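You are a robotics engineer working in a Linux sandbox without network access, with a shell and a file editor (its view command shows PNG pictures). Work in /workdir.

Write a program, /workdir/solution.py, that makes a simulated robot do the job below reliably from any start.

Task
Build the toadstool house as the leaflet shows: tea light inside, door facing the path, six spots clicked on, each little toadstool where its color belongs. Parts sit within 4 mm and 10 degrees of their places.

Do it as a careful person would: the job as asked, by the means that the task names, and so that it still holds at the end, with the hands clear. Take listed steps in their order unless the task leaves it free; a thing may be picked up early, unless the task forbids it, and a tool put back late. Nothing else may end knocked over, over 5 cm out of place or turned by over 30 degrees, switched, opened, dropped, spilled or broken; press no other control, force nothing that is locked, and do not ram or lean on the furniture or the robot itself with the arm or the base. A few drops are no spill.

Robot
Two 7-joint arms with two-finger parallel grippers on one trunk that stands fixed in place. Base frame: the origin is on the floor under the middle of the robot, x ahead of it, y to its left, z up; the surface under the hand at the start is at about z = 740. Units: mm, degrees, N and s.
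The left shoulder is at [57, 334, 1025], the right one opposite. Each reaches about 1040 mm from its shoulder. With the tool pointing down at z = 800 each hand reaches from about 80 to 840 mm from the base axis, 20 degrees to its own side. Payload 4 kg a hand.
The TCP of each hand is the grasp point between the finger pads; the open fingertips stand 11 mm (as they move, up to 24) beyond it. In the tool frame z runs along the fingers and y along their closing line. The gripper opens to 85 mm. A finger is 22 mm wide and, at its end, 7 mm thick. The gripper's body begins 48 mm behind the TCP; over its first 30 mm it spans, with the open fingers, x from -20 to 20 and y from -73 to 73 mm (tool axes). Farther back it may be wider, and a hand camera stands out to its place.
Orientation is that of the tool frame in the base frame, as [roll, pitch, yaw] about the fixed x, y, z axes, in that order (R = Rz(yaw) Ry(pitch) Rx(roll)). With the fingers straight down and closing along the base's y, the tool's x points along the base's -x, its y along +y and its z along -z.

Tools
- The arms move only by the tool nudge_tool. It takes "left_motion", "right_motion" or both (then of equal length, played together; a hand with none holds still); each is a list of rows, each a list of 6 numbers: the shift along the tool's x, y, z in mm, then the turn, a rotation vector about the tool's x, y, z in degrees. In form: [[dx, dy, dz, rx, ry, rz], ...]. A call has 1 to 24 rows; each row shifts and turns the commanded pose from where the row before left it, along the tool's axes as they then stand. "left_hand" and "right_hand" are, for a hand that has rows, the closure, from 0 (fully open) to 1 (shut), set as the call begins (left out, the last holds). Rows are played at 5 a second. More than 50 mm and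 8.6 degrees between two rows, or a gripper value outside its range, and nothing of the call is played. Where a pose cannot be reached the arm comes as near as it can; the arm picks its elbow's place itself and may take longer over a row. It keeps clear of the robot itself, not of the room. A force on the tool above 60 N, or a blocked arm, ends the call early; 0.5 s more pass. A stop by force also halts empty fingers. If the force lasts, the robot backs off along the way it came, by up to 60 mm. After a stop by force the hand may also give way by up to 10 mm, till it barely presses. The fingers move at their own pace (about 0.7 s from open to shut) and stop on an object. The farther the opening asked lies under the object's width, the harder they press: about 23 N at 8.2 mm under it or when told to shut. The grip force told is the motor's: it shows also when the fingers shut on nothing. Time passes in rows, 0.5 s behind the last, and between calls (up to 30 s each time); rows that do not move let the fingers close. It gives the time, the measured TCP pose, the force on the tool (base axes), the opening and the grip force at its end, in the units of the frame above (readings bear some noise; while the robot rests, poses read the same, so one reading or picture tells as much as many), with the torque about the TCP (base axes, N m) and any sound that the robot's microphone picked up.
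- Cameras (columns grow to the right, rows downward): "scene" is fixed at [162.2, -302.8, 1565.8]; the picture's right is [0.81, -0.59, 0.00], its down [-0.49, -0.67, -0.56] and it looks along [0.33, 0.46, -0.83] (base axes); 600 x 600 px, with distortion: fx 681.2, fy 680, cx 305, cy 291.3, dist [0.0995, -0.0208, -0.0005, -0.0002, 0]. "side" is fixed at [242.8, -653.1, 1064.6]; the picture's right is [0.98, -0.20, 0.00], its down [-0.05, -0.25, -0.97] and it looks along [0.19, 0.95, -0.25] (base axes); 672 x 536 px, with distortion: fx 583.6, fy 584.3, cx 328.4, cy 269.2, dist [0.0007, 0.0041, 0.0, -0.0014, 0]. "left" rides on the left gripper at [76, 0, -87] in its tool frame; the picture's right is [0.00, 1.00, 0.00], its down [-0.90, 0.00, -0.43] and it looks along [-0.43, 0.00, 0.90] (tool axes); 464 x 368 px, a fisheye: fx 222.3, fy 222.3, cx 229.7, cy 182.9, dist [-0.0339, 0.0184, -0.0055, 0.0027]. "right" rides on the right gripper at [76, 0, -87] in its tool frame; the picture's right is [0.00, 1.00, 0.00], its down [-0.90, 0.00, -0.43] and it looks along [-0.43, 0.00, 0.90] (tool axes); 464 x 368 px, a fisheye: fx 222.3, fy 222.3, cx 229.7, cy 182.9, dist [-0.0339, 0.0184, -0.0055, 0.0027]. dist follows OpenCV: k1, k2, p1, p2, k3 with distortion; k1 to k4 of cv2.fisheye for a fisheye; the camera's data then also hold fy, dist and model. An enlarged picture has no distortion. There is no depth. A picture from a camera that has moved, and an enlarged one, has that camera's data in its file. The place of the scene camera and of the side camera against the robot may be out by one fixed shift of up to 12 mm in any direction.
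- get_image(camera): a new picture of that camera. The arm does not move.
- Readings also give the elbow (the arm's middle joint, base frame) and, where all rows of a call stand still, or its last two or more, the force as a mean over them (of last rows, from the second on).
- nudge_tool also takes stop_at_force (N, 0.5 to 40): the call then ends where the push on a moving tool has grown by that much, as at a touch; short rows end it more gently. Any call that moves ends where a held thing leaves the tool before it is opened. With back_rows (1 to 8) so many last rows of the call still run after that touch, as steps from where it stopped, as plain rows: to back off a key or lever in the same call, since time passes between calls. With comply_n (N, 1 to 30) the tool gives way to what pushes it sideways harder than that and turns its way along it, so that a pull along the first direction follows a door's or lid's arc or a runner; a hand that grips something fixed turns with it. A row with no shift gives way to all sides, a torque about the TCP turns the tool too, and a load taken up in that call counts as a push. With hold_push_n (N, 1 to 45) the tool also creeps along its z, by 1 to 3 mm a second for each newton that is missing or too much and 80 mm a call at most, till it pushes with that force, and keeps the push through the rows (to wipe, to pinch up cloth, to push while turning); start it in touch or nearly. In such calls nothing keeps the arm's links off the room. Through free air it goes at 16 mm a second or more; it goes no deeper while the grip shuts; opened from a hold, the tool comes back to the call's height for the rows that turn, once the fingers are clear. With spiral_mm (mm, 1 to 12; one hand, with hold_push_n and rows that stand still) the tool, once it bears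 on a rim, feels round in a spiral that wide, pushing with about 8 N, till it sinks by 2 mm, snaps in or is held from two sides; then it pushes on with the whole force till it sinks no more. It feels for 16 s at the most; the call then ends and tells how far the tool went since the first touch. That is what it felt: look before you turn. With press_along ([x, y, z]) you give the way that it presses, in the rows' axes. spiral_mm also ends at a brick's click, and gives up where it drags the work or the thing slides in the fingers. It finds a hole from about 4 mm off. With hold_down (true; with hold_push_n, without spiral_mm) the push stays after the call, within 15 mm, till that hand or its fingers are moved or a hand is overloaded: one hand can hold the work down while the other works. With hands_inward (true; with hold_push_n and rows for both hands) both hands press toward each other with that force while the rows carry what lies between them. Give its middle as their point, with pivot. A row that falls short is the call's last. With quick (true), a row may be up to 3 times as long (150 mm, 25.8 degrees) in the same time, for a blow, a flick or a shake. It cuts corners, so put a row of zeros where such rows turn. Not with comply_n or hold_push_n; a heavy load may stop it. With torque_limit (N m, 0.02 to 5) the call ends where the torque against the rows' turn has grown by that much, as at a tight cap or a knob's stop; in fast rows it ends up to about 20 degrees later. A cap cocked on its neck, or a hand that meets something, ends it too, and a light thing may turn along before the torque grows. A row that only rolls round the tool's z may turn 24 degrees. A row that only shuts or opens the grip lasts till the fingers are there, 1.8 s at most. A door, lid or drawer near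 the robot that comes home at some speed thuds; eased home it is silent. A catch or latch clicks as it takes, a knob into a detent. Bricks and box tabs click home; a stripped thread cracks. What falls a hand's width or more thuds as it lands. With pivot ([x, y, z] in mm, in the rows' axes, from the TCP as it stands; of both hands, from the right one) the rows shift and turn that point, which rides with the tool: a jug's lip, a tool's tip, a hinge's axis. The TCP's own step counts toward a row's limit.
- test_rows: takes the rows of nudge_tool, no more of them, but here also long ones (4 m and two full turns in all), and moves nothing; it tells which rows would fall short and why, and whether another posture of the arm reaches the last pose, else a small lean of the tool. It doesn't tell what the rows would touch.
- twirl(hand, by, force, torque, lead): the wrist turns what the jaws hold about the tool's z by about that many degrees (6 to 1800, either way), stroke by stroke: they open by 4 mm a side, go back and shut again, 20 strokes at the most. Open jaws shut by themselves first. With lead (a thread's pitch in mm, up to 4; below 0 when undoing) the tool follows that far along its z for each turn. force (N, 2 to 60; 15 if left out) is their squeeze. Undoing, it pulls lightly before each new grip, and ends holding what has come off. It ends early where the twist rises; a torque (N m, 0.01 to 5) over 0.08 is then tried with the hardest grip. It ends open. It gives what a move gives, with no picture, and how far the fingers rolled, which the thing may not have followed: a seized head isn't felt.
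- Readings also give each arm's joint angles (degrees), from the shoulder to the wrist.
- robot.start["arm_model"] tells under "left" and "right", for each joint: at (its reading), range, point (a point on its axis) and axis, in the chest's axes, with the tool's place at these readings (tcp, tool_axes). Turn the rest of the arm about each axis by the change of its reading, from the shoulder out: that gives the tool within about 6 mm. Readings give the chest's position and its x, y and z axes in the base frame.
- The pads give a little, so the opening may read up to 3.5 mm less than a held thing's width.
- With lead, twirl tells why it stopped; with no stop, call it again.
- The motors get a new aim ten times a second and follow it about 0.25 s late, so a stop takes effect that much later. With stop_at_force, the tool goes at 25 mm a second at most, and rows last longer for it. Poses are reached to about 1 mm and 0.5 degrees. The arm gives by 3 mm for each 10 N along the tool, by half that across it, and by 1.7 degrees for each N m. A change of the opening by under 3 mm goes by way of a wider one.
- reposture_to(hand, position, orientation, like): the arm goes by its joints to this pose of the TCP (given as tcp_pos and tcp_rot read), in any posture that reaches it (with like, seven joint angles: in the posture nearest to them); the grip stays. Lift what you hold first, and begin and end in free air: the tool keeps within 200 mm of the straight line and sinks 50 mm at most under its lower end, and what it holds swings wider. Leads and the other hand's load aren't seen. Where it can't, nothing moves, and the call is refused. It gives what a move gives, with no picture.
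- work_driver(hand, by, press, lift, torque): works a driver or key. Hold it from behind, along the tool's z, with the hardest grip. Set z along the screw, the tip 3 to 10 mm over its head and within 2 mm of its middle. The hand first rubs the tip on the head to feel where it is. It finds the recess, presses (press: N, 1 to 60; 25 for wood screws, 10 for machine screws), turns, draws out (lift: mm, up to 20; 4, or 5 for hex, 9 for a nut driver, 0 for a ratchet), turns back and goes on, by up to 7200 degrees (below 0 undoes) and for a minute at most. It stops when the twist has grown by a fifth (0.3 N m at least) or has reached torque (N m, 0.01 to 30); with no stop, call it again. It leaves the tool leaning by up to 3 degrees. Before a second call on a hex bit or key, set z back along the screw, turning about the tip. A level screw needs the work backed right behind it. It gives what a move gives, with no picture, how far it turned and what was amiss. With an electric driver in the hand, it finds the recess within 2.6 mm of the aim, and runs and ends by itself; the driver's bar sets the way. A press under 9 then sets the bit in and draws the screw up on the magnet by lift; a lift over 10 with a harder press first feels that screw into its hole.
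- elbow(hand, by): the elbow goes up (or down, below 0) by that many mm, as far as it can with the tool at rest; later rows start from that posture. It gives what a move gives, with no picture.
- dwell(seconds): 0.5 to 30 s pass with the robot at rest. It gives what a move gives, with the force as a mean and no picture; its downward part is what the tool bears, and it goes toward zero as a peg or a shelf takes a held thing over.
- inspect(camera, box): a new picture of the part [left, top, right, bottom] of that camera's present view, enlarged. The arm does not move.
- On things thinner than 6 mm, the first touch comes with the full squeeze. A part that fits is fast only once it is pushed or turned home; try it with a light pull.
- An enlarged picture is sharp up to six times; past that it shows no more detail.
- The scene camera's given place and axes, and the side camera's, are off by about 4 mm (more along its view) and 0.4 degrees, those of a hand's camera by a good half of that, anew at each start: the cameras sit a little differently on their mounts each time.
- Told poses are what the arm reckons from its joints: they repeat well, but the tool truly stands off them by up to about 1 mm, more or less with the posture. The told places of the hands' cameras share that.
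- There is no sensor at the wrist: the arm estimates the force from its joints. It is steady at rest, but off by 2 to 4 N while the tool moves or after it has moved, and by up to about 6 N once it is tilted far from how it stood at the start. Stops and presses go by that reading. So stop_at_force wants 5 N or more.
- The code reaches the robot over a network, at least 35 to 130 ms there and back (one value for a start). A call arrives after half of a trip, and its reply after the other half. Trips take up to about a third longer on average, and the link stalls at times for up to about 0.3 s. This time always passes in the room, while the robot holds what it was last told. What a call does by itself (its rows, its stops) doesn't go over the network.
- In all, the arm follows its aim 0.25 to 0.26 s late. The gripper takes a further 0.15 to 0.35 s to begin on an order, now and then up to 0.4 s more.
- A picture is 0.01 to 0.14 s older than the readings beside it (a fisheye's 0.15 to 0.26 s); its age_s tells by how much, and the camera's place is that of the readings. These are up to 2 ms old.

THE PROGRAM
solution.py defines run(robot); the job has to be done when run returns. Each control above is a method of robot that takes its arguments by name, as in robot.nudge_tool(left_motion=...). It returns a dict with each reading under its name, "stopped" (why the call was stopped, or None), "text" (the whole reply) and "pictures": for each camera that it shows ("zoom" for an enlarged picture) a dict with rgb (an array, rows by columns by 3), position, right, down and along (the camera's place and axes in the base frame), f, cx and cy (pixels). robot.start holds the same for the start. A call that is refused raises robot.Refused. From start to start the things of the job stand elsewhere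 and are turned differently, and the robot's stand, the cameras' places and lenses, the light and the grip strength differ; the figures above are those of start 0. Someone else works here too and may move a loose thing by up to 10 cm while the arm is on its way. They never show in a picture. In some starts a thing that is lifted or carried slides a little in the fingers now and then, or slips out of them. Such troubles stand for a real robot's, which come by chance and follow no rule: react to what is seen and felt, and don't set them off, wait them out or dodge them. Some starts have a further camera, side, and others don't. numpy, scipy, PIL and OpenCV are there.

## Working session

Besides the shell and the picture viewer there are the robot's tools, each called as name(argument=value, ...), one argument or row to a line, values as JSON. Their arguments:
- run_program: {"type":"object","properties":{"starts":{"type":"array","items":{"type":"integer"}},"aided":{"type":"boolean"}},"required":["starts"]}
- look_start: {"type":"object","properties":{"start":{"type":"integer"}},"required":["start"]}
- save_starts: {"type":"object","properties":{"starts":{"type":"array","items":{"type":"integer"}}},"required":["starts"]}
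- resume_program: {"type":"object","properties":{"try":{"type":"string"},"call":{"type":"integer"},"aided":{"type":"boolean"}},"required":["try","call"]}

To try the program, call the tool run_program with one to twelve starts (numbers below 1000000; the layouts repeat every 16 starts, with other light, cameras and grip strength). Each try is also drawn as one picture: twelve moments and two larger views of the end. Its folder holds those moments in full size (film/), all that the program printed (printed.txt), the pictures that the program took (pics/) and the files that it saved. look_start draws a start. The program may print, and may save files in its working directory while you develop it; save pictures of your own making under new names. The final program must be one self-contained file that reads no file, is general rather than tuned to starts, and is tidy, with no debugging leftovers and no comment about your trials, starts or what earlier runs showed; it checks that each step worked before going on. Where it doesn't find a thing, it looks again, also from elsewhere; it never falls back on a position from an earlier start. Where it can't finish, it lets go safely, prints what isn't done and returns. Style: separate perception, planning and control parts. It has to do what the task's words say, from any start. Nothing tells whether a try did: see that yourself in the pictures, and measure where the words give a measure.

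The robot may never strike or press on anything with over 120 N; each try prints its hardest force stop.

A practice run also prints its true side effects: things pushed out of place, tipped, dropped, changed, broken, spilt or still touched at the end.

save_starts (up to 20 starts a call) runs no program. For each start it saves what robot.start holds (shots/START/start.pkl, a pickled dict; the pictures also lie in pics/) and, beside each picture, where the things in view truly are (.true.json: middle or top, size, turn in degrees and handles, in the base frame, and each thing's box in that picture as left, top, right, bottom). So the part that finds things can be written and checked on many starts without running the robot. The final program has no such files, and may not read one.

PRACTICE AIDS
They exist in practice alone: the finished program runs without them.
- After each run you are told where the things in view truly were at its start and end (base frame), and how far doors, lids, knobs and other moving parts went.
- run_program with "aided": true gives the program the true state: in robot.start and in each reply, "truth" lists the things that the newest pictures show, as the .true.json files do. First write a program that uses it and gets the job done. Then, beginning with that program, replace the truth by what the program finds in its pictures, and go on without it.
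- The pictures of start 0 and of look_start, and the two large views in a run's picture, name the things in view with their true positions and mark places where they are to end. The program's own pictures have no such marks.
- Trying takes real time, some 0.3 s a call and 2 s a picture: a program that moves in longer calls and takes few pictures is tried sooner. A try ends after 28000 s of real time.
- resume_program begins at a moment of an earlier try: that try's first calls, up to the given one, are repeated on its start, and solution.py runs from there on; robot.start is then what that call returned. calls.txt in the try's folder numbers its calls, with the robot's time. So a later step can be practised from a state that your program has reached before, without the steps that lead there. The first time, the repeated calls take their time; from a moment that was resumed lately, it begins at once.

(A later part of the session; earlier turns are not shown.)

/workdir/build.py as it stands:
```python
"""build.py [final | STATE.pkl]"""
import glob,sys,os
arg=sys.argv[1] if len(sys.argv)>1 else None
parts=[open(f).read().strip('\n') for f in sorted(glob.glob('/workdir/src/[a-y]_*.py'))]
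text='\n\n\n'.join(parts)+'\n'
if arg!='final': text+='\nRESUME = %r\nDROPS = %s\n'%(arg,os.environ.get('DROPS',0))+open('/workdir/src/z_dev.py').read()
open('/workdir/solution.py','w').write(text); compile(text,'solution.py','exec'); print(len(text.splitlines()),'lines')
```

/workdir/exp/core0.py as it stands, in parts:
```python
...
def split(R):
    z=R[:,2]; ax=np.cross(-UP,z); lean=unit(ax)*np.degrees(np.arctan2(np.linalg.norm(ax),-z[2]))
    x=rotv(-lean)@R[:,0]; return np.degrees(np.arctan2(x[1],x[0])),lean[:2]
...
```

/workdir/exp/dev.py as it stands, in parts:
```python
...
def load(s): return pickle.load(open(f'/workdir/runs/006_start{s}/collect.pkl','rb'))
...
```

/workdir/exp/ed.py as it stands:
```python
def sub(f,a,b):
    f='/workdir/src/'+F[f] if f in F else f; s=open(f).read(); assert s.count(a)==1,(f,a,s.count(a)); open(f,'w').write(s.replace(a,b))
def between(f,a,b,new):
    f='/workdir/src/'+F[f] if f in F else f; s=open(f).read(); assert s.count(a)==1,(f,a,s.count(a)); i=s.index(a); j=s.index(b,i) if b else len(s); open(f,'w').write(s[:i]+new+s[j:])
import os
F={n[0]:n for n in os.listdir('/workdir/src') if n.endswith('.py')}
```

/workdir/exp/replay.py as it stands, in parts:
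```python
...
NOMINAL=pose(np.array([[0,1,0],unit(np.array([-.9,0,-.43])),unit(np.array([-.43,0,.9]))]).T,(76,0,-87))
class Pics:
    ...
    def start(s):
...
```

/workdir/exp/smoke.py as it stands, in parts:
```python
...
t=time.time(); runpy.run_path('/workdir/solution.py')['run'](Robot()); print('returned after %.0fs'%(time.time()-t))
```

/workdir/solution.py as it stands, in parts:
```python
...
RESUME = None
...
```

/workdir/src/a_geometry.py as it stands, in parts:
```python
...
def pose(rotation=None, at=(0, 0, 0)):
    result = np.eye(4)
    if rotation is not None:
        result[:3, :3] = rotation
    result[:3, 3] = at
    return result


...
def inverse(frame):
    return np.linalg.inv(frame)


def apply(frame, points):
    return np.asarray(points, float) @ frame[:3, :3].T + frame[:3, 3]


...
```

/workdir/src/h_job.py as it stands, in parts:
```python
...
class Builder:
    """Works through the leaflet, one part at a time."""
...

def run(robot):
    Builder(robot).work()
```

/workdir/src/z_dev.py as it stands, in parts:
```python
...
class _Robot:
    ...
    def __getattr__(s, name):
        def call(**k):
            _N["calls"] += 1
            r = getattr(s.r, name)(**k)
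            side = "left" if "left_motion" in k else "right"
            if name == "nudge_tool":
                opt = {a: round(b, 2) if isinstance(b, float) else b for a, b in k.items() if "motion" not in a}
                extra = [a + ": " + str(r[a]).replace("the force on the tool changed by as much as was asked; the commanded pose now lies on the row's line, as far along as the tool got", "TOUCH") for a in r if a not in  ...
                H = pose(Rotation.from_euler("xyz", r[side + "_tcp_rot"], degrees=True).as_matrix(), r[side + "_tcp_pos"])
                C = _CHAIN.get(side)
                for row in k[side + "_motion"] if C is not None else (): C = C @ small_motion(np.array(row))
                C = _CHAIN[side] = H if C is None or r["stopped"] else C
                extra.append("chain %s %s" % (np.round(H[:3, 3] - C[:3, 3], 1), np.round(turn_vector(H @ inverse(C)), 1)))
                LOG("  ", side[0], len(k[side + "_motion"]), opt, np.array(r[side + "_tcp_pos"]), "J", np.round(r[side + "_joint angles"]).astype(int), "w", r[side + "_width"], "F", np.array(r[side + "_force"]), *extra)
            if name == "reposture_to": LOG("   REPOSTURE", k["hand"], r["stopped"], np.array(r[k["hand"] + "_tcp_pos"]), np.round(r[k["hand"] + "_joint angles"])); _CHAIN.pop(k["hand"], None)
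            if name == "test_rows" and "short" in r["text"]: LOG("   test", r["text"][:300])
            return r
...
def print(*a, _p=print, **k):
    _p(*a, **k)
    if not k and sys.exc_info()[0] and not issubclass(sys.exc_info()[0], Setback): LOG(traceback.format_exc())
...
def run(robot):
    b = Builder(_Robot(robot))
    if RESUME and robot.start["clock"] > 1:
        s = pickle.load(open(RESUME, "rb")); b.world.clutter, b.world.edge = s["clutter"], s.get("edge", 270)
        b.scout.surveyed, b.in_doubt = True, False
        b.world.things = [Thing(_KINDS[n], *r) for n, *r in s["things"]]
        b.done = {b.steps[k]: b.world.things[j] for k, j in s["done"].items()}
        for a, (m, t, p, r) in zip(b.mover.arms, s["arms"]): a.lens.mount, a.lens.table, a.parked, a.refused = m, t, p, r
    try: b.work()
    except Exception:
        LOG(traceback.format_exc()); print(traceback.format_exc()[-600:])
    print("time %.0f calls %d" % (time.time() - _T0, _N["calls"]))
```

```bash
cd /workdir; python3 - <<'EOF'
import pickle,numpy as np
from scipy.spatial.transform import Rotation as R
for n in (0,5):
    s=pickle.load(open(f'shots/{n}/start.pkl','rb'))
    for side in('left','right'):
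        p=s['pictures'][side]; r=R.from_euler('xyz',s[side+'_tcp_rot'],degrees=True)
        print(r.inv().apply(np.array(p['position'])-s[side+'_tcp_pos']).round(2), r.inv().apply(p['along']).round(4), r.inv().apply(p['right']).round(4))
EOF
sed -n '700,712p' runs/022_start240/calls.txt; sed -n '269p' runs/020_start233/calls.txt; grep -n "STEP\|DROP\|SETBACK" runs/021_start233/log.txt | head -8; sed -n '1,3p;325,332p' runs/021_start233/calls.txt
```

```text
[ 75.9   1.1 -86.8] [-0.43   -0.0015  0.9029] [-1.5e-03  1.0e+00  9.0e-04]
[ 75.85  -0.37 -87.23] [-4.290e-01 -5.000e-04  9.033e-01] [-3.e-04  1.e+00  3.e-04]
[ 76.1  -0.4 -87.1] [-4.311e-01 -7.000e-04  9.023e-01] [-9.e-04  1.e+00  3.e-04]
[ 75.5  -0.1 -87. ] [-4.315e-01  3.000e-04  9.021e-01] [-1.e-03  1.e+00 -8.e-04]
700 1253.8 s nudge_tool
701 1253.9 s inspect
702 1272.8 s nudge_tool
703 1276.0 s nudge_tool
704 1276.1 s inspect
705 1279.9 s nudge_tool
706 1280.0 s inspect
707 1284.1 s nudge_tool
708 1284.2 s inspect
709 1288.1 s nudge_tool
710 1288.2 s inspect
711 1294.1 s nudge_tool
712 1297.1 s nudge_tool
269 569.0 s nudge_tool
1: 804 c2 STEP 5 roof
9: 838 c13 SETBACK the roof is not where it was
38:1001 c59 STEP 5 roof
60:1087 c80 STEP 6 spot
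69:1114 c89 SETBACK the fingers did not get hold of the spot
92:1230 c127 STEP 6 spot
112:1301 c146 STEP 7 spot
133:1365 c166 STEP 8 spot
1 0.1 s get_image
2 0.2 s get_image
3 5.7 s nudge_tool
325 684.9 s nudge_tool
326 684.9 s inspect
327 688.6 s nudge_tool
328 688.7 s inspect
329 700.9 s test_rows
330 706.2 s nudge_tool
331 706.3 s inspect
332 707.1 s test_rows
```

save_starts(
  starts=[240],
)

```text
shots/240: start.pkl, pics/000_scene.true.json, pics/000_right.true.json, pics/000_left.true.json, pics/000_side.true.json
```

```bash
cd /workdir; python3 - <<'EOF'
import pickle,numpy as np,json
exec(open('/workdir/exp/replay.py').read())
s=pickle.load(open('shots/240/start.pkl','rb'))
for n in (516,700):
    st=pickle.load(open(f'runs/022_start240/state{n}.pkl','rb')); arms=[]
    for side,a in zip(('left','right'),st['arms']):
        p=s['pictures'][side]; hand=pose(Rotation.from_euler('xyz',s[side+'_tcp_rot'],degrees=True).as_matrix(),s[side+'_tcp_pos'])
        told=inverse(hand)@pose(Rotation.from_matrix(np.transpose([p[k] for k in('right','down','along')])).as_matrix(),p['position'])
        arms.append((told@inverse(NOMINAL)@a[0],*a[1:]))
    st['arms']=arms; pickle.dump(st,open(f'runs/022_start240/fixed{n}.pkl','wb')); print([(t[0],t[4]) for t in st['things']][-4:])
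exec(open('/workdir/exp/ed.py').read())
sub('z','''s = pickle.load(open(RESUME, "rb"));''','''s = pickle.load(open(min([r.split(":") for r in RESUME.split(",")], key=lambda r: abs(float(r[0]) - robot.start["clock"]))[1], "rb"));''')
EOF
python3 build.py 885:/workdir/runs/022_start240/fixed516.pkl,1288:/workdir/runs/022_start240/fixed700.pkl,569:/workdir/runs/020_start233/state259.pkl; OMP_NUM_THREADS=1 timeout 500 python3 exp/smoke.py 20 | tail -4
```

```text
[('yellow toadstool', True), ('orange toadstool', True), ('fence', False), ('fence', False)]
[('yellow toadstool', True), ('orange toadstool', True), ('fence', True), ('fence', False)]
2613 lines
Setback: inspect was refused: camera off.
Not done: tea light, wall, window, window, door, roof, spot, spot, spot, spot, spot, spot, chimney, purple toadstool, yellow toadstool, orange toadstool, fence, fence, the last check
time 6 calls 70
returned after 6s
```

resume_program(
  try="022_start240",
  call=710,
  aided=true,
)

```text
start 240: the program ran to its end; ended at 2337 s after 448 calls; force stops 0; side effects: none; picture: runs/024_start240/film.png
truly, at the start (base frame, mm): garden base middle [480.0, 150.0, 751.0], turned -90.0 degrees; battery tea light middle [461.0, 310.0, 758.0], turned -100.0 degrees; house wall middle [354.0, 361.0, 771.0], turned -166.0 degrees; door panel middle [441.0, -52.0, 776.0], turned -86.0 degrees; window panel middle [651.0, -41.0, 757.0], turned -60.0 degrees; window panel middle [303.0, 41.0, 757.0], turned 139.0 degrees; toadstool roof middle [605.0, 386.0, 768.0], turned 9.0 degrees; chimney middle [358.0, -165.0, 761.0], turned 1.0 degrees; little toadstool middle [353.0, -66.0, 763.0], turned 25.0 degrees; little toadstool middle [656.0, 100.0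, 760.0], turned 149.0 degrees; little toadstool middle [621.0, 7.0, 758.0], turned 101.0 degrees; picket fence middle [513.0, -73.0, 772.0], turned -86.0 degrees; picket fence middle [519.0, -160.0, 772.0], turned -86.0 degrees; roof spot middle [293.0, -63.0, 746.0], turned 32.0 degrees; roof spot middle [316.0, 148.0, 746.0], turned -88.0 degrees; roof spot middle [287.0, -106.0, 746.0], turned -59.0 degrees
truly, at the end (base frame, mm): garden base middle [480.0, 149.0, 751.0], turned -90.0 degrees; battery tea light middle [510.0, 149.0, 770.0], turned -70.0 degrees; house wall middle [511.0, 149.0, 783.0], turned -90.0 degrees; door panel middle [480.0, 150.0, 787.0], turned -90.0 degrees; window panel middle [495.0, 123.0, 797.0], turned -30.0 degrees; window panel middle [495.0, 176.0, 797.0], turned -150.0 degrees; toadstool roof middle [511.0, 149.0, 836.0], turned -30.0 degrees; chimney middle [512.0, 149.0, 870.0], turned -8.0 degrees; little toadstool middle [510.0, 242.0, 775.0], turned 175.0 degrees; little toadstool middle [522.0, 57.0, 772.0], turned 149.0 degrees; little toadstool middle [466.0, 61.0, 770.0], turned 40.0 degrees; picket fence middle [409.0, 200.0, 774.0], turned 90.0 degrees; picket fence middle [411.0, 99.0, 774.0], turned 90.0 degrees; roof spot middle [544.0, 167.0, 851.0], turned 32.0 degrees; roof spot middle [479.0, 167.0, 851.0], turned -73.0 degrees; roof spot middle [512.0, 186.0, 851.0], turned -70.0 degrees
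Setback: the fence is not where it was.
Setback: the fence slipped out of the fingers.
Setback: the fence slipped out of the fingers.
Setback: the fence slipped out of the fingers.
The house is built.
time 5016 calls 448
```

```bash
cd /workdir; uptime; python3 exp/sum.py 024_ | cut -c1-900; awk '{d=$1-p; if(d>45) print d, substr($0,1,170); p=$1}' runs/024_start240/log.txt | head -50
```

```text
 02:31:51 up 19:05,  0 users,  load average: 0.00, 0.02, 0.05
== 024_start240

c2 CLEAR [('fence', ([430., 157., 761.]), 103, False)] E#1:fenc,.57,l75 !c12 the fence is not where it was E#2:fenc,.80,l105
c58 CLEAR [('fence', ([429., 158., 763.]), 105, True)] q.79 L19 t0/0 downT TAKEOUT True
c72 CLEAR [('fence', ([429., 158., 763.]), 105, True)] q.80r1 R51 t15/15 RESCUE downF [#6 load 0.66 d2.2,-0.1,0.5 r-0,1]
c90 16 fence: q.83 L16 t0/0 !c100 the fence slipped out of the fingers
c138 16 fence: E#9:fenc,.82,l90 q.82r1 q.78r1 R95 t0/0 downT [#12 load 0.66 d0.2,0.1,-0.4 r0,-1] E#13:fenc,.78,l90 q.78r1 L120 t30/60 downT q.84 L20 t0/0 P+-0.1
c209 17 fence: E#22:fenc,.78,l90 q.83r1 L130 t16/0 downT !c227 the fence slipped out of the fingers
c265 17 fence: E#24:fenc,.73,l90 q.73r1 q.80r1 R132 t45/45 downT q.90 L18 t20/20 !c306 the fence slipped out of the fingers E#29:fenc,.82,l89
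c352 CLEAR [('fence', ([382., 248., 754.]), 89, True)] q.77r1 L31 t0/0 RESCUE downF [#31 load 0.80 d-13.0,-0.0,-14.2 r1,-17] [#32 load 0.82 d0.1,-0.1,-2.3 r-5,-1] [#33 load 0.82 d-0.5,0.0,1.0 r5,0]
c370 17 fence: E#34:fenc,.78,l90 q.78r1 q.82r1 L47 t0/0 downT E#38:fenc,.76,l90 q.76r1 L134 t45/45 downT q.87 L19 t20/20 [#42 anchor 0.79 d0.1,1.7,0.4 r0,-0] P+-0.2
c447 REVIEW spo 0.76 spo 0.79 spo 0.76 spo 0.74 spo 0.72 spo 0.77 chi 0.84 pur 0.77 yel 0.78 ora 0.81 fen 0.79 fen 0.79
2800 2800 c2 CLEAR [('fence', array([430., 157., 761.]), 103, False)]
67 3060 c51    l 24 {'left_hand': 0.01} [380.7 139.  874.6] J [-16  46 -75 114  51  63  73] w 84.4 F [-0.2  0.8 -1.3] chain [-0.4  0.2  0.1] [-0.6  0.2 -0. ]
57 3157 c60    l 18 {'left_hand': 0.21} [409.9 198.4 853.6] J [ -5  30 -36 115  25  43 -46] w 67.6 F [ 0.4  0.4 -0.3] chain [-0.3  0.8  0.3] [-0.2  0.3 -0.1]
54 4496 c345    l 19 {'left_hand': 0.01} [351.8 205.8 906.4] J [ 16  13  -8 121   3  46  93] w 84.0 F [1.5 0.6 0.6] chain [-0.3  0.6  0.4] [ 0.2 -0.   0.2]
```

```bash
cd /workdir; grep -E " c(9[3-9]|100|22[0-7]|29[89]|30[0-6]) " runs/024_start240/log.txt | sed 's/chain.*//; s/J \[[^]]*\]//' | cut -c1-230
```

```text
3350 c93    l 13 {'left_hand': 0.21} [479.7 358.4 840.9]  w 67.2 F [-0.5  0.4 -0.8] 
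3350 c93       err [-0.3 -1.6  0.1] 0.25
3352 c94    fit8 locate fence True q 0.83 rest 0 [479.81 359.96 762.06] [-0.19 -0.04  0.06] 0.3
3354 c95 take fence left cost 16 (w52 g15 tilt 0/0 open 16/6) to [409.66 198.37 752.5 ]
3355 c96    l 3 {'left_hand': 0.21} [479.3 359.3 815.7]  w 67.2 F [-1.3  0.2  0. ] 
3359 c97    l 8 {'stop_at_force': 8.0} [479.7 359.7 780.8]  w 67.2 F [ 0.1 -0.8 -0.1] 
3363 c98    l 4 {'left_hand': 1.0} [479.8 359.8 781.2]  w 52.1 F [ 0.  -0.6 -0.3] 
3367 c99    l 4 {'stop_at_force': 15} [479.7 359.1 795.7]  w 52.1 F [0.1 0.2 0.2] 
3375 c100    l 15 {} [409.6 198.4 826.6]  w 0.0 F [ 1.   1.4 -0.9] stopped: stopped in row 15 (left hand): the held thing left the tool; the commanded pose is now the measured one 
3375 c100 SETBACK the fence slipped out of the fingers
3930 c220    fit23 locate fence True q 0.83 rest 1 [457.59 286.93 751.73] [ 0.35  0.39 -0.16] 0.1
3935 c221 take fence left cost 130 (w52 g50 tilt 16/0 open 5/6) to [541.25 425.69 744.  ]
3937 c222    l 3 {'left_hand': 0.33} [472.7 303.1 802.8]  w 56.5 F [ 0.5 -1.   0.3] 
3940 c223    l 8 {'stop_at_force': 8.0} [473.6 293.6 768.9]  w 56.5 F [ 0.4 -0.1 -0.6] 
3947 c224    l 4 {'left_hand': 1.0} [473.4 293.1 769.6]  w 51.7 F [ 1.2 -0.8 -0.9] 
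3951 c225    l 4 {'stop_at_force': 15} [473.8 297.5 783.7]  w 51.7 F [ 0.9  0.1 -0.4] 
3951 c225 SETDOWN True
3964 c226    l 24 {} [503.5 413.  776.8]  w 48.3 F [ 0.5  0.9 -0.7] 
3966 c227    l 3 {} [504.6 414.7 776.9]  w 0.0 F [ 0.  -0.4 -1.4] stopped: stopped in row 3 (left hand): the held thing left the tool; the commanded pose is now the measured one 
3966 c227 SETBACK the fence slipped out of the fingers
4281 c299    l 13 {'left_hand': 0.74} [480.8 357.5 840.8]  w 22.5 F [ 1.1  0.  -0.3] 
4282 c300    fit28 locate fence True q 0.90 rest 0 [479.39 362.16 762.06] [-0.61  2.16  0.06] 0.7
4284 c301 take fence left cost 18 (w6 g0 tilt 20/20 open 16/6) to [410.06  98.7  752.5 ]
4286 c302    l 3 {'left_hand': 0.74} [480.6 359.6 816.2]  w 22.5 F [2.  0.6 1.2] 
4291 c303    l 9 {'stop_at_force': 8.0} [480.9 360.  781.7]  w 22.5 F [ 0.8  0.1 -0.5] 
4296 c304    l 4 {'left_hand': 1.0} [480.9 359.9 781.7]  w 6.7 F [ 0.9  0.4 -0.9] 
4302 c305    l 4 {'stop_at_force': 15} [481.2 359.7 796.2]  w 6.7 F [ 1.3  0.1 -1.2] 
4315 c306    l 21 {} [396.5 134.9 833. ]  w 0.0 F [ 0.5  0.9 -1. ] stopped: stopped in row 18 (left hand): the held thing left the tool; the commanded pose is now the measured one 
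4315 c306 SETBACK the fence slipped out of the fingers
```

```bash
cd /workdir; echo 0.2 > exp/drops.txt; python3 - <<'EOF'
exec(open('/workdir/exp/ed.py').read())
sub('z','''def run(robot):
    b = Builder(_Robot(robot))
''','''def run(robot):
    global DROPS
    DROPS = float(open("/workdir/exp/drops.txt").read()) if DROPS and "truth" in robot.start else 0
    b = Builder(_Robot(robot))
''')
sub('z','''            _N["calls"] += 1
            r = getattr''','''            _N["calls"] += 1
            if time.time() - _T0 > 3900: raise TimeoutError("dev time cap")
            r = getattr''')
EOF
DROPS=1 python3 build.py; OMP_NUM_THREADS=1 timeout 500 python3 exp/smoke.py 20 | tail -3; cp -r src src_bak_025
```

```text
2616 lines
Not done: tea light, wall, window, window, door, roof, spot, spot, spot, spot, spot, spot, chimney, purple toadstool, yellow toadstool, orange toadstool, fence, fence, the last check
time 5 calls 70
returned after 5s
```

run_program(
  starts=[250,251,252,253,254,255,256,257,258,259],
  aided=true,
)

```text
start 250: the program ran to its end; ended at 1524 s after 767 calls; force stops 0; side effects: house orange is still touched; picture: runs/025_start250/film.png
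truly, at the start (base frame, mm): garden base middle [496.0, 104.0, 751.0], turned -90.0 degrees; battery tea light middle [426.0, 334.0, 758.0], turned 123.0 degrees; house wall middle [523.0, 322.0, 771.0], turned -8.0 degrees; door panel middle [479.0, -74.0, 776.0], turned -81.0 degrees; window panel middle [646.0, 91.0, 757.0], turned 166.0 degrees; window panel middle [690.0, -218.0, 746.0], turned 98.0 degrees; toadstool roof middle [679.0, 335.0, 768.0], turned -132.0 degrees; chimney middle [733.0, 15.0, 761.0], turned 52.0 degrees; little toadstool middle [399.0, -166.0, 763.0], turned -170.0 degrees; little toadstool middle [656.0, -75.0, 758.0], turned -16.0 degrees; little toadstool middle [342.0, 5.0, 758.0], turned -152.0 degrees; picket fence middle [553.0, -88.0, 772.0], turned -81.0 degrees; picket fence middle [567.0, -175.0, 772.0], turned -81.0 degrees; roof spot middle [526.0, -265.0, 746.0], turned -67.0 degrees; roof spot middle [344.0, 184.0, 746.0], turned -179.0 degrees; roof spot middle [386.0, -115.0, 746.0], turned -149.0 degrees
truly, at the end (base frame, mm): garden base middle [497.0, 104.0, 751.0], turned -90.0 degrees; battery tea light middle [527.0, 103.0, 770.0], turned 107.0 degrees; house wall middle [527.0, 103.0, 783.0], turned -90.0 degrees; door panel middle [497.0, 104.0, 787.0], turned -90.0 degrees; window panel middle [512.0, 77.0, 797.0], turned -30.0 degrees; window panel middle [512.0, 129.0, 797.0], turned -150.0 degrees; toadstool roof middle [528.0, 103.0, 836.0], turned 90.0 degrees; chimney middle [529.0, 104.0, 870.0], turned -153.0 degrees; little toadstool middle [527.0, 196.0, 790.0], turned -20.0 degrees; little toadstool middle [539.0, 11.0, 772.0], turned -77.0 degrees; little toadstool middle [483.0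, 15.0, 770.0], turned 148.0 degrees; picket fence middle [553.0, -88.0, 772.0], turned -81.0 degrees; picket fence middle [567.0, -175.0, 772.0], turned -81.0 degrees; roof spot middle [496.0, 122.0, 851.0], turned 8.0 degrees; roof spot middle [560.0, 122.0, 851.0], turned -119.0 degrees; roof spot middle [528.0, 66.0, 851.0], turned -165.0 degrees
Setback: the window was dropped on purpose.
Setback: the door was dropped on purpose.
Setback: the roof was dropped on purpose.
Setback: the chimney was dropped on purpose.
on.py", line 2500, in g
    r = f(*a, **k)
  File "solution.py", line 1832, in look
    picture = self.command("inspect", camera=self.side, box=box.tolist())["pictures"]["zoom"]
              ~~~~~~~~~~~~^^^^^^^^^^^^^^^^^^^^^^^^^^^^^^^^^^^^^^^^^^^^^^^
  File "solution.py", line 1752, in command
    return getattr(self.robot, tool)(**arguments)
           ~~~~~~~~~~~~~~~~~~~~~~~~~^^^^^^^^^^^^^
  File "solution.py", line 2480, in call
    if time.time() - _T0 > 3900: raise TimeoutError("dev time cap")
                                 ^^^^^^^^^^^^^^^^^^^^^^^^^^^^^^^^^^
TimeoutError: dev time cap

time 3900 calls 768

start 251: the program ran to its end; ended at 1381 s after 721 calls; force stops 0; side effects: none; picture: runs/025_start251/film.png
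truly, at the start (base frame, mm): garden base middle [596.0, 183.0, 751.0], turned -89.0 degrees; battery tea light middle [497.0, 386.0, 758.0], turned 48.0 degrees; house wall middle [399.0, 346.0, 771.0], turned 167.0 degrees; door panel middle [565.0, 29.0, 776.0], turned -90.0 degrees; window panel middle [379.0, 140.0, 757.0], turned -121.0 degrees; window panel middle [468.0, -92.0, 757.0], turned 78.0 degrees; toadstool roof middle [667.0, 438.0, 768.0], turned 54.0 degrees; chimney middle [716.0, 17.0, 771.0], turned -4.0 degrees; little toadstool middle [447.0, -12.0, 763.0], turned -108.0 degrees; little toadstool middle [599.0, -39.0, 770.0], turned 100.0 degrees; little toadstool middle [408.0, 46.0, 758.0], turned 98.0 degrees; picket fence middle [635.0, 4.0, 772.0], turned -90.0 degrees; picket fence middle [635.0, -84.0, 772.0], turned -90.0 degrees; roof spot middle [437.0, 259.0, 746.0], turned -62.0 degrees; roof spot middle [487.0, -147.0, 746.0], turned -105.0 degrees; roof spot middle [676.0, -160.0, 746.0], turned 85.0 degrees
truly, at the end (base frame, mm): garden base middle [596.0, 183.0, 751.0], turned -89.0 degrees; battery tea light middle [626.0, 183.0, 770.0], turned 35.0 degrees; house wall middle [627.0, 184.0, 783.0], turned -89.0 degrees; door panel middle [597.0, 183.0, 787.0], turned -89.0 degrees; window panel middle [612.0, 157.0, 797.0], turned -29.0 degrees; window panel middle [612.0, 209.0, 797.0], turned -149.0 degrees; toadstool roof middle [628.0, 184.0, 836.0], turned 31.0 degrees; chimney middle [628.0, 184.0, 870.0], turned -2.0 degrees; little toadstool middle [625.0, 276.0, 775.0], turned 31.0 degrees; little toadstool middle [640.0, 91.0, 772.0], turned 55.0 degrees; little toadstool middle [584.0, 94.0, 770.0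], turned 39.0 degrees; picket fence middle [635.0, 4.0, 772.0], turned -90.0 degrees; picket fence middle [477.0, 172.0, 750.0], turned -118.0 degrees; roof spot middle [628.0, 147.0, 851.0], turned -138.0 degrees; roof spot middle [660.0, 202.0, 851.0], turned -44.0 degrees; roof spot middle [596.0, 202.0, 851.0], turned 133.0 degrees
Setback: the wall was dropped on purpose.
Setback: the window was dropped on purpose.
Setback: the fingers did not get hold of the spot.
Setback: the spot was dropped on purpose.
Setback: the fence was dropped on purpose.
solution.py", line 1790, in follow
    stopped = self.play(paced([self.aim, *way, way[-1]], pace, 8)[1:], opening)
  File "solution.py", line 1762, in play
    reply = self.command("nudge_tool", **{self.side + "_motion": rows_through(way)}, **options)
  File "solution.py", line 1752, in command
    return getattr(self.robot, tool)(**arguments)
           ~~~~~~~~~~~~~~~~~~~~~~~~~^^^^^^^^^^^^^
  File "solution.py", line 2480, in call
    if time.time() - _T0 > 3900: raise TimeoutError("dev time cap")
                                 ^^^^^^^^^^^^^^^^^^^^^^^^^^^^^^^^^^
TimeoutError: dev time cap

time 3907 calls 722

start 252: the program ran to its end; ended at 1369 s after 729 calls; force stops 0; side effects: none; picture: runs/025_start252/film.png
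truly, at the start (base frame, mm): garden base middle [530.0, 150.0, 751.0], turned -90.0 degrees; battery tea light middle [456.0, 384.0, 758.0], turned 7.0 degrees; house wall middle [365.0, 53.0, 771.0], turned -168.0 degrees; door panel middle [515.0, -21.0, 776.0], turned -90.0 degrees; window panel middle [671.0, 218.0, 757.0], turned 150.0 degrees; window panel middle [335.0, 184.0, 757.0], turned -108.0 degrees; toadstool roof middle [672.0, 401.0, 768.0], turned 8.0 degrees; chimney middle [763.0, -200.0, 761.0], turned 170.0 degrees; little toadstool middle [459.0, -20.0, 763.0], turned 147.0 degrees; little toadstool middle [725.0, -82.0, 760.0], turned -33.0 degrees; little toadstool middle [357.0, -87.0, 758.0], turned -46.0 degrees; picket fence middle [585.0, -46.0, 772.0], turned -90.0 degrees; picket fence middle [585.0, -134.0, 772.0], turned -90.0 degrees; roof spot middle [378.0, 269.0, 746.0], turned 171.0 degrees; roof spot middle [407.0, 312.0, 746.0], turned 83.0 degrees; roof spot middle [404.0, -22.0, 746.0], turned 47.0 degrees
truly, at the end (base frame, mm): garden base middle [530.0, 150.0, 751.0], turned -90.0 degrees; battery tea light middle [561.0, 150.0, 770.0], turned -8.0 degrees; house wall middle [561.0, 150.0, 783.0], turned -90.0 degrees; door panel middle [530.0, 150.0, 787.0], turned -91.0 degrees; window panel middle [546.0, 176.0, 797.0], turned -150.0 degrees; window panel middle [545.0, 123.0, 797.0], turned -30.0 degrees; toadstool roof middle [562.0, 149.0, 836.0], turned -31.0 degrees; chimney middle [562.0, 150.0, 870.0], turned -160.0 degrees; little toadstool middle [560.0, 242.0, 775.0], turned -53.0 degrees; little toadstool middle [573.0, 58.0, 772.0], turned 12.0 degrees; little toadstool middle [517.0, 62.0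, 770.0], turned -66.0 degrees; picket fence middle [460.0, 200.0, 774.0], turned -90.0 degrees; picket fence middle [461.0, 99.0, 774.0], turned 90.0 degrees; roof spot middle [594.0, 167.0, 851.0], turned -127.0 degrees; roof spot middle [593.0, 130.0, 851.0], turned 83.0 degrees; roof spot middle [530.0, 168.0, 851.0], turned -8.0 degrees
Setback: the window was dropped on purpose.
Setback: the spot was dropped on purpose.
Setback: the purple toadstool was dropped on purpose.
Setback: the orange toadstool was dropped on purpose.
The house is built.
time 3623 calls 729

start 253: the program ran to its end; ended at 1549 s after 729 calls; force stops 0; side effects: none; picture: runs/025_start253/film.png
truly, at the start (base frame, mm): garden base middle [573.0, 166.0, 751.0], turned -84.0 degrees; battery tea light middle [511.0, 452.0, 758.0], turned -158.0 degrees; house wall middle [411.0, 239.0, 771.0], turned 86.0 degrees; door panel middle [561.0, -3.0, 776.0], turned -90.0 degrees; window panel middle [399.0, 170.0, 757.0], turned 1.0 degrees; window panel middle [708.0, 162.0, 757.0], turned -94.0 degrees; toadstool roof middle [664.0, 423.0, 768.0], turned 45.0 degrees; chimney middle [437.0, -159.0, 761.0], turned 16.0 degrees; little toadstool middle [423.0, -93.0, 763.0], turned -148.0 degrees; little toadstool middle [429.0, 18.0, 760.0], turned 93.0 degrees; little toadstool middle [825.0, -125.0, 758.0], turned -100.0 degrees; picket fence middle [631.0, -27.0, 772.0], turned -90.0 degrees; picket fence middle [632.0, -115.0, 772.0], turned -90.0 degrees; roof spot middle [481.0, 4.0, 746.0], turned -126.0 degrees; roof spot middle [389.0, -45.0, 746.0], turned 1.0 degrees; roof spot middle [468.0, -218.0, 746.0], turned 117.0 degrees
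truly, at the end (base frame, mm): garden base middle [573.0, 166.0, 751.0], turned -84.0 degrees; battery tea light middle [603.0, 169.0, 770.0], turned 133.0 degrees; house wall middle [604.0, 169.0, 783.0], turned -84.0 degrees; door panel middle [574.0, 165.0, 787.0], turned -84.0 degrees; window panel middle [591.0, 141.0, 797.0], turned -24.0 degrees; window panel middle [586.0, 193.0, 797.0], turned -144.0 degrees; toadstool roof middle [604.0, 168.0, 836.0], turned 36.0 degrees; chimney middle [605.0, 168.0, 870.0], turned 22.0 degrees; little toadstool middle [423.0, -93.0, 763.0], turned -148.0 degrees; little toadstool middle [429.0, 18.0, 760.0], turned 93.0 degrees; little toadstool middle [440.0, -179.0, 750.0], turned 12.0 degrees; picket fence middle [624.0, -27.0, 772.0], turned -89.0 degrees; picket fence middle [629.0, -115.0, 772.0], turned -89.0 degrees; roof spot middle [608.0, 131.0, 851.0], turned -136.0 degrees; roof spot middle [638.0, 153.0, 851.0], turned 36.0 degrees; roof spot middle [601.0, 205.0, 851.0], turned 137.0 degrees
Setback: the door slipped out of the fingers.
Setback: the door was dropped on purpose.
Setback: the spot was dropped on purpose.
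Setback: the purple toadstool was dropped on purpose.
on.py", line 2500, in g
    r = f(*a, **k)
  File "solution.py", line 1832, in look
    picture = self.command("inspect", camera=self.side, box=box.tolist())["pictures"]["zoom"]
              ~~~~~~~~~~~~^^^^^^^^^^^^^^^^^^^^^^^^^^^^^^^^^^^^^^^^^^^^^^^
  File "solution.py", line 1752, in command
    return getattr(self.robot, tool)(**arguments)
           ~~~~~~~~~~~~~~~~~~~~~~~~~^^^^^^^^^^^^^
  File "solution.py", line 2480, in call
    if time.time() - _T0 > 3900: raise TimeoutError("dev time cap")
                                 ^^^^^^^^^^^^^^^^^^^^^^^^^^^^^^^^^^
TimeoutError: dev time cap

time 3900 calls 730

start 254: the program ran to its end; ended at 1121 s after 627 calls; force stops 0; side effects: none; picture: runs/025_start254/film.png
truly, at the start (base frame, mm): garden base middle [572.0, 297.0, 751.0], turned -4.0 degrees; battery tea light middle [348.0, 522.0, 758.0], turned -100.0 degrees; house wall middle [365.0, 306.0, 771.0], turned -89.0 degrees; door panel middle [497.0, 53.0, 776.0], turned -87.0 degrees; window panel middle [389.0, 8.0, 757.0], turned -174.0 degrees; window panel middle [487.0, 131.0, 757.0], turned -85.0 degrees; toadstool roof middle [517.0, 503.0, 768.0], turned 27.0 degrees; chimney middle [447.0, 122.0, 761.0], turned 64.0 degrees; little toadstool middle [778.0, 65.0, 763.0], turned 176.0 degrees; little toadstool middle [342.0, 181.0, 760.0], turned 98.0 degrees; little toadstool middle [418.0, -57.0, 758.0], turned 0.0 degrees; picket fence middle [569.0, 32.0, 772.0], turned -87.0 degrees; picket fence middle [574.0, -56.0, 772.0], turned -87.0 degrees; roof spot middle [413.0, 380.0, 746.0], turned -57.0 degrees; roof spot middle [371.0, 48.0, 746.0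], turned -118.0 degrees; roof spot middle [547.0, -132.0, 746.0], turned 165.0 degrees
truly, at the end (base frame, mm): garden base middle [572.0, 297.0, 751.0], turned -4.0 degrees; battery tea light middle [574.0, 327.0, 770.0], turned -132.0 degrees; house wall middle [574.0, 328.0, 783.0], turned -4.0 degrees; door panel middle [572.0, 298.0, 787.0], turned -3.0 degrees; window panel middle [600.0, 311.0, 797.0], turned 56.0 degrees; window panel middle [546.0, 314.0, 797.0], turned -64.0 degrees; toadstool roof middle [573.0, 328.0, 836.0], turned -4.0 degrees; chimney middle [573.0, 329.0, 870.0], turned 110.0 degrees; little toadstool middle [481.0, 333.0, 775.0], turned -95.0 degrees; little toadstool middle [667.0, 333.0, 772.0], turned 110.0 degrees; little toadstool middle [660.0, 278.0, 770.0], turned -4.0 degrees; picket fence middle [518.0, 230.0, 774.0], turned 177.0 degrees; picket fence middle [618.0, 225.0, 774.0], turned 177.0 degrees; roof spot middle [594.0, 359.0, 851.0], turned -61.0 degrees; roof spot middle [610.0, 326.0, 851.0], turned -116.0 degrees; roof spot middle [557.0, 361.0, 851.0], turned -142.0 degrees
Setback: the fingers did not get hold of the spot.
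Setback: the chimney was dropped on purpose.
Setback: the orange toadstool was dropped on purpose.
The house is built.
time 3105 calls 627

start 255: the program ran to its end; ended at 1208 s after 647 calls; force stops 0; side effects: none; picture: runs/025_start255/film.png
truly, at the start (base frame, mm): garden base middle [640.0, 159.0, 751.0], turned -177.0 degrees; battery tea light middle [425.0, 246.0, 758.0], turned 79.0 degrees; house wall middle [436.0, 326.0, 771.0], turned 0.0 degrees; door panel middle [590.0, 2.0, 776.0], turned -89.0 degrees; window panel middle [783.0, 13.0, 757.0], turned 2.0 degrees; window panel middle [469.0, -156.0, 757.0], turned 10.0 degrees; toadstool roof middle [660.0, 370.0, 768.0], turned -22.0 degrees; chimney middle [703.0, -109.0, 771.0], turned -68.0 degrees; little toadstool middle [669.0, -202.0, 763.0], turned -97.0 degrees; little toadstool middle [379.0, 27.0, 760.0], turned -154.0 degrees; little toadstool middle [703.0, 8.0, 768.0], turned 22.0 degrees; picket fence middle [661.0, -21.0, 772.0], turned -89.0 degrees; picket fence middle [663.0, -109.0, 772.0], turned -89.0 degrees; roof spot middle [465.0, 155.0, 746.0], turned 134.0 degrees; roof spot middle [395.0, -188.0, 746.0], turned -12.0 degrees; roof spot middle [661.0, -251.0, 746.0], turned 120.0 degrees
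truly, at the end (base frame, mm): garden base middle [640.0, 159.0, 751.0], turned -177.0 degrees; battery tea light middle [642.0, 128.0, 770.0], turned 124.0 degrees; house wall middle [641.0, 128.0, 783.0], turned -177.0 degrees; door panel middle [639.0, 158.0, 787.0], turned -177.0 degrees; window panel middle [667.0, 144.0, 797.0], turned 123.0 degrees; window panel middle [614.0, 142.0, 797.0], turned -118.0 degrees; toadstool roof middle [642.0, 127.0, 836.0], turned -117.0 degrees; chimney middle [642.0, 127.0, 870.0], turned 24.0 degrees; little toadstool middle [734.0, 133.0, 775.0], turned -19.0 degrees; little toadstool middle [550.0, 112.0, 772.0], turned -152.0 degrees; little toadstool middle [551.0, 168.0, 770.0], turned 56.0 degrees; picket fence middle [687.0, 231.0, 774.0], turned -177.0 degrees; picket fence middle [587.0, 225.0, 774.0], turned 3.0 degrees; roof spot middle [625.0, 94.0, 851.0], turned 62.0 degrees; roof spot middle [659.0, 160.0, 851.0], turned -39.0 degrees; roof spot middle [622.0, 158.0, 851.0], turned 109.0 degrees
Setback: the wall was dropped on purpose.
Setback: the roof was dropped on purpose.
The house is built.
time 3226 calls 647

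start 256: the program ran to its end; ended at 1229 s after 687 calls; force stops 0; side effects: none; picture: runs/025_start256/film.png
truly, at the start (base frame, mm): garden base middle [480.0, 150.0, 751.0], turned -90.0 degrees; battery tea light middle [461.0, 310.0, 758.0], turned -100.0 degrees; house wall middle [354.0, 361.0, 771.0], turned -166.0 degrees; door panel middle [441.0, -52.0, 776.0], turned -86.0 degrees; window panel middle [651.0, -41.0, 757.0], turned -60.0 degrees; window panel middle [303.0, 41.0, 757.0], turned 139.0 degrees; toadstool roof middle [606.0, 385.0, 768.0], turned 9.0 degrees; chimney middle [358.0, -165.0, 761.0], turned 1.0 degrees; little toadstool middle [353.0, -66.0, 763.0], turned 25.0 degrees; little toadstool middle [656.0, 100.0, 760.0], turned 149.0 degrees; little toadstool middle [621.0, 7.0, 758.0], turned 101.0 degrees; picket fence middle [513.0, -73.0, 772.0], turned -86.0 degrees; picket fence middle [519.0, -161.0, 772.0], turned -86.0 degrees; roof spot middle [293.0, -63.0, 746.0], turned 32.0 degrees; roof spot middle [316.0, 147.0, 746.0], turned -88.0 degrees; roof spot middle [287.0, -106.0, 746.0], turned -59.0 degrees
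truly, at the end (base frame, mm): garden base middle [480.0, 150.0, 751.0], turned -90.0 degrees; battery tea light middle [510.0, 150.0, 770.0], turned -113.0 degrees; house wall middle [511.0, 149.0, 783.0], turned -90.0 degrees; door panel middle [480.0, 150.0, 787.0], turned -90.0 degrees; window panel middle [496.0, 123.0, 797.0], turned -30.0 degrees; window panel middle [496.0, 176.0, 797.0], turned -150.0 degrees; toadstool roof middle [512.0, 149.0, 836.0], turned -30.0 degrees; chimney middle [512.0, 149.0, 870.0], turned 1.0 degrees; little toadstool middle [510.0, 241.0, 775.0], turned 161.0 degrees; little toadstool middle [523.0, 57.0, 772.0], turned 150.0 degrees; little toadstool middle [466.0, 62.0, 770.0], turned 27.0 degrees; picket fence middle [411.0, 200.0, 774.0], turned -90.0 degrees; picket fence middle [410.0, 100.0, 774.0], turned 90.0 degrees; roof spot middle [544.0, 167.0, 851.0], turned 33.0 degrees; roof spot middle [480.0, 168.0, 851.0], turned -73.0 degrees; roof spot middle [512.0, 186.0, 851.0], turned -74.0 degrees
Setback: the tea light is not where it was.
Setback: the window was dropped on purpose.
Setback: the window slipped out of the fingers.
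Setback: the roof slipped out of the fingers.
Setback: the left arm stopped in row 1 (left hand): the held thing left the tool; the commanded pose is now the measured one.
Setback: the fence slipped out of the fingers.
Setback: the left arm stopped in row 1 (left hand): the held thing left the tool; the commanded pose is now the measured one.
The house is built.
time 3485 calls 687

start 257: the program ran to its end; ended at 949 s after 534 calls; force stops 0; side effects: none; picture: runs/025_start257/film.png
truly, at the start (base frame, mm): garden base middle [544.0, 206.0, 751.0], turned -10.0 degrees; battery tea light middle [528.0, 492.0, 758.0], turned -178.0 degrees; house wall middle [501.0, 404.0, 771.0], turned 160.0 degrees; door panel middle [563.0, 27.0, 776.0], turned -90.0 degrees; window panel middle [433.0, -121.0, 757.0], turned 57.0 degrees; window panel middle [529.0, -36.0, 767.0], turned 77.0 degrees; toadstool roof middle [657.0, 473.0, 768.0], turned 27.0 degrees; chimney middle [435.0, 37.0, 761.0], turned -48.0 degrees; little toadstool middle [815.0, -92.0, 763.0], turned -119.0 degrees; little toadstool middle [675.0, -58.0, 770.0], turned -143.0 degrees; little toadstool middle [734.0, 79.0, 758.0], turned 180.0 degrees; picket fence middle [634.0, 2.0, 772.0], turned -90.0 degrees; picket fence middle [634.0, -86.0, 772.0], turned -90.0 degrees; roof spot middle [579.0, -156.0, 746.0], turned 3.0 degrees; roof spot middle [466.0, -23.0, 746.0], turned 128.0 degrees; roof spot middle [483.0, -164.0, 746.0], turned 88.0 degrees
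truly, at the end (base frame, mm): garden base middle [545.0, 206.0, 751.0], turned -10.0 degrees; battery tea light middle [549.0, 235.0, 770.0], turned 110.0 degrees; house wall middle [551.0, 235.0, 783.0], turned -10.0 degrees; door panel middle [545.0, 205.0, 787.0], turned -10.0 degrees; window panel middle [574.0, 216.0, 797.0], turned 50.0 degrees; window panel middle [522.0, 225.0, 797.0], turned -70.0 degrees; toadstool roof middle [551.0, 235.0, 836.0], turned -10.0 degrees; chimney middle [552.0, 234.0, 870.0], turned -30.0 degrees; little toadstool middle [459.0, 252.0, 775.0], turned -147.0 degrees; little toadstool middle [643.0, 230.0, 772.0], turned -109.0 degrees; little toadstool middle [629.0, 176.0, 770.0], turned -161.0 degrees; picket fence middle [582.0, 128.0, 774.0], turned 170.0 degrees; picket fence middle [483.0, 146.0, 774.0], turned 170.0 degrees; roof spot middle [515.0, 241.0, 851.0], turned 40.0 degrees; roof spot middle [588.0, 228.0, 851.0], turned 134.0 degrees; roof spot middle [539.0, 270.0, 851.0], turned 123.0 degrees
Setback: the purple toadstool was dropped on purpose.
The house is built.
time 2934 calls 534

start 258: the program ran to its end; ended at 1436 s after 641 calls; force stops 0; side effects: house window1 is still touched; picture: runs/025_start258/film.png
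truly, at the start (base frame, mm): garden base middle [558.0, 106.0, 751.0], turned 89.0 degrees; battery tea light middle [442.0, 406.0, 758.0], turned 44.0 degrees; house wall middle [429.0, 311.0, 771.0], turned -4.0 degrees; door panel middle [435.0, -61.0, 776.0], turned -91.0 degrees; window panel middle [465.0, -252.0, 757.0], turned 102.0 degrees; window panel middle [664.0, -115.0, 757.0], turned 22.0 degrees; toadstool roof middle [611.0, 346.0, 768.0], turned -52.0 degrees; chimney middle [385.0, 114.0, 761.0], turned -46.0 degrees; little toadstool middle [344.0, -167.0, 763.0], turned 96.0 degrees; little toadstool middle [299.0, -53.0, 760.0], turned -12.0 degrees; little toadstool middle [291.0, -179.0, 758.0], turned -42.0 degrees; picket fence middle [505.0, -88.0, 772.0], turned -91.0 degrees; picket fence middle [503.0, -176.0, 772.0], turned -91.0 degrees; roof spot middle [354.0, -243.0, 746.0], turned -2.0 degrees; roof spot middle [356.0, 171.0, 746.0], turned 124.0 degrees; roof spot middle [429.0, -272.0, 746.0], turned -63.0 degrees
truly, at the end (base frame, mm): garden base middle [564.0, 90.0, 751.0], turned 90.0 degrees; battery tea light middle [534.0, 88.0, 771.0], turned 103.0 degrees; house wall middle [554.0, 53.0, 795.0], turned 98.0 degrees; door panel middle [544.0, 55.0, 767.0], turned -72.0 degrees; window panel middle [570.0, 74.0, 815.0], turned 168.0 degrees; window panel middle [519.0, 69.0, 829.0], turned 30.0 degrees; toadstool roof middle [611.0, 346.0, 768.0], turned -52.0 degrees; chimney middle [385.0, 114.0, 761.0], turned -46.0 degrees; little toadstool middle [344.0, -167.0, 763.0], turned 96.0 degrees; little toadstool middle [299.0, -53.0, 760.0], turned -12.0 degrees; little toadstool middle [291.0, -179.0, 758.0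], turned -42.0 degrees; picket fence middle [505.0, -88.0, 772.0], turned -91.0 degrees; picket fence middle [503.0, -176.0, 772.0], turned -91.0 degrees; roof spot middle [354.0, -243.0, 746.0], turned -2.0 degrees; roof spot middle [356.0, 171.0, 746.0], turned 124.0 degrees; roof spot middle [429.0, -272.0, 746.0], turned -63.0 degrees
Setback: the window was dropped on purpose.
Setback: the door was dropped on purpose.
Setback: the fingers did not get hold of the wall.
on.py", line 2500, in g
    r = f(*a, **k)
  File "solution.py", line 1832, in look
    picture = self.command("inspect", camera=self.side, box=box.tolist())["pictures"]["zoom"]
              ~~~~~~~~~~~~^^^^^^^^^^^^^^^^^^^^^^^^^^^^^^^^^^^^^^^^^^^^^^^
  File "solution.py", line 1752, in command
    return getattr(self.robot, tool)(**arguments)
           ~~~~~~~~~~~~~~~~~~~~~~~~~^^^^^^^^^^^^^
  File "solution.py", line 2480, in call
    if time.time() - _T0 > 3900: raise TimeoutError("dev time cap")
                                 ^^^^^^^^^^^^^^^^^^^^^^^^^^^^^^^^^^
TimeoutError: dev time cap

time 3902 calls 642

start 259: the program ran to its end; ended at 1054 s after 597 calls; force stops 0; side effects: none; picture: runs/025_start259/film.png
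truly, at the start (base frame, mm): garden base middle [571.0, 247.0, 751.0], turned -86.0 degrees; battery tea light middle [338.0, 464.0, 758.0], turned 42.0 degrees; house wall middle [385.0, 380.0, 771.0], turned -3.0 degrees; door panel middle [515.0, 79.0, 776.0], turned -90.0 degrees; window panel middle [719.0, 170.0, 757.0], turned -29.0 degrees; window panel middle [430.0, 155.0, 757.0], turned -155.0 degrees; toadstool roof middle [601.0, 486.0, 768.0], turned -43.0 degrees; chimney middle [338.0, 119.0, 761.0], turned -147.0 degrees; little toadstool middle [722.0, 45.0, 763.0], turned -58.0 degrees; little toadstool middle [373.0, 58.0, 760.0], turned -98.0 degrees; little toadstool middle [737.0, -94.0, 758.0], turned -50.0 degrees; picket fence middle [585.0, 54.0, 772.0], turned -90.0 degrees; picket fence middle [585.0, -34.0, 772.0], turned -90.0 degrees; roof spot middle [390.0, -71.0, 746.0], turned 101.0 degrees; roof spot middle [323.0, -13.0, 746.0], turned 38.0 degrees; roof spot middle [438.0, 11.0, 746.0], turned 121.0 degrees
truly, at the end (base frame, mm): garden base middle [571.0, 246.0, 751.0], turned -86.0 degrees; battery tea light middle [601.0, 248.0, 770.0], turned 46.0 degrees; house wall middle [601.0, 249.0, 783.0], turned -86.0 degrees; door panel middle [571.0, 247.0, 787.0], turned -86.0 degrees; window panel middle [588.0, 221.0, 797.0], turned -26.0 degrees; window panel middle [585.0, 274.0, 797.0], turned -146.0 degrees; toadstool roof middle [602.0, 248.0, 836.0], turned -86.0 degrees; chimney middle [603.0, 248.0, 870.0], turned -143.0 degrees; little toadstool middle [595.0, 340.0, 775.0], turned -85.0 degrees; little toadstool middle [620.0, 157.0, 772.0], turned -125.0 degrees; little toadstool middle [563.0, 158.0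, 770.0], turned -31.0 degrees; picket fence middle [498.0, 292.0, 774.0], turned -86.0 degrees; picket fence middle [504.0, 192.0, 774.0], turned -86.0 degrees; roof spot middle [600.0, 285.0, 851.0], turned 89.0 degrees; roof spot middle [633.0, 269.0, 851.0], turned 102.0 degrees; roof spot middle [605.0, 211.0, 851.0], turned 96.0 degrees
Setback: the wall was dropped on purpose.
Setback: the window was dropped on purpose.
The house is built.
time 2904 calls 597
```

```bash
cd /workdir; python3 exp/sum.py 025_ | awk '/^==/{print;next} /!|P-|down|TAKEOUT|WAYOUT|CLEAR|REVIEW|ADOPT|TRACE/{print}' | sed 's/ was dropped on purpose//; s/\[#[^]]*\]//g' | cut -c1-330
```

```text
== 025_start250Traceback (most recent call last):
  File "/workdir/exp/sum.py", line 23, in <module>
    m=re.search(r'sup (\S+) n (\d+) \[(.*?)\] \[(.*?)\]',l); s=float(m[1]); d=[float(x) for x in m[3].split()]; r=[float(x) for x in m[4].split()]
                                                                     ~^^^
TypeError: 'NoneType' object is not subscriptable
```

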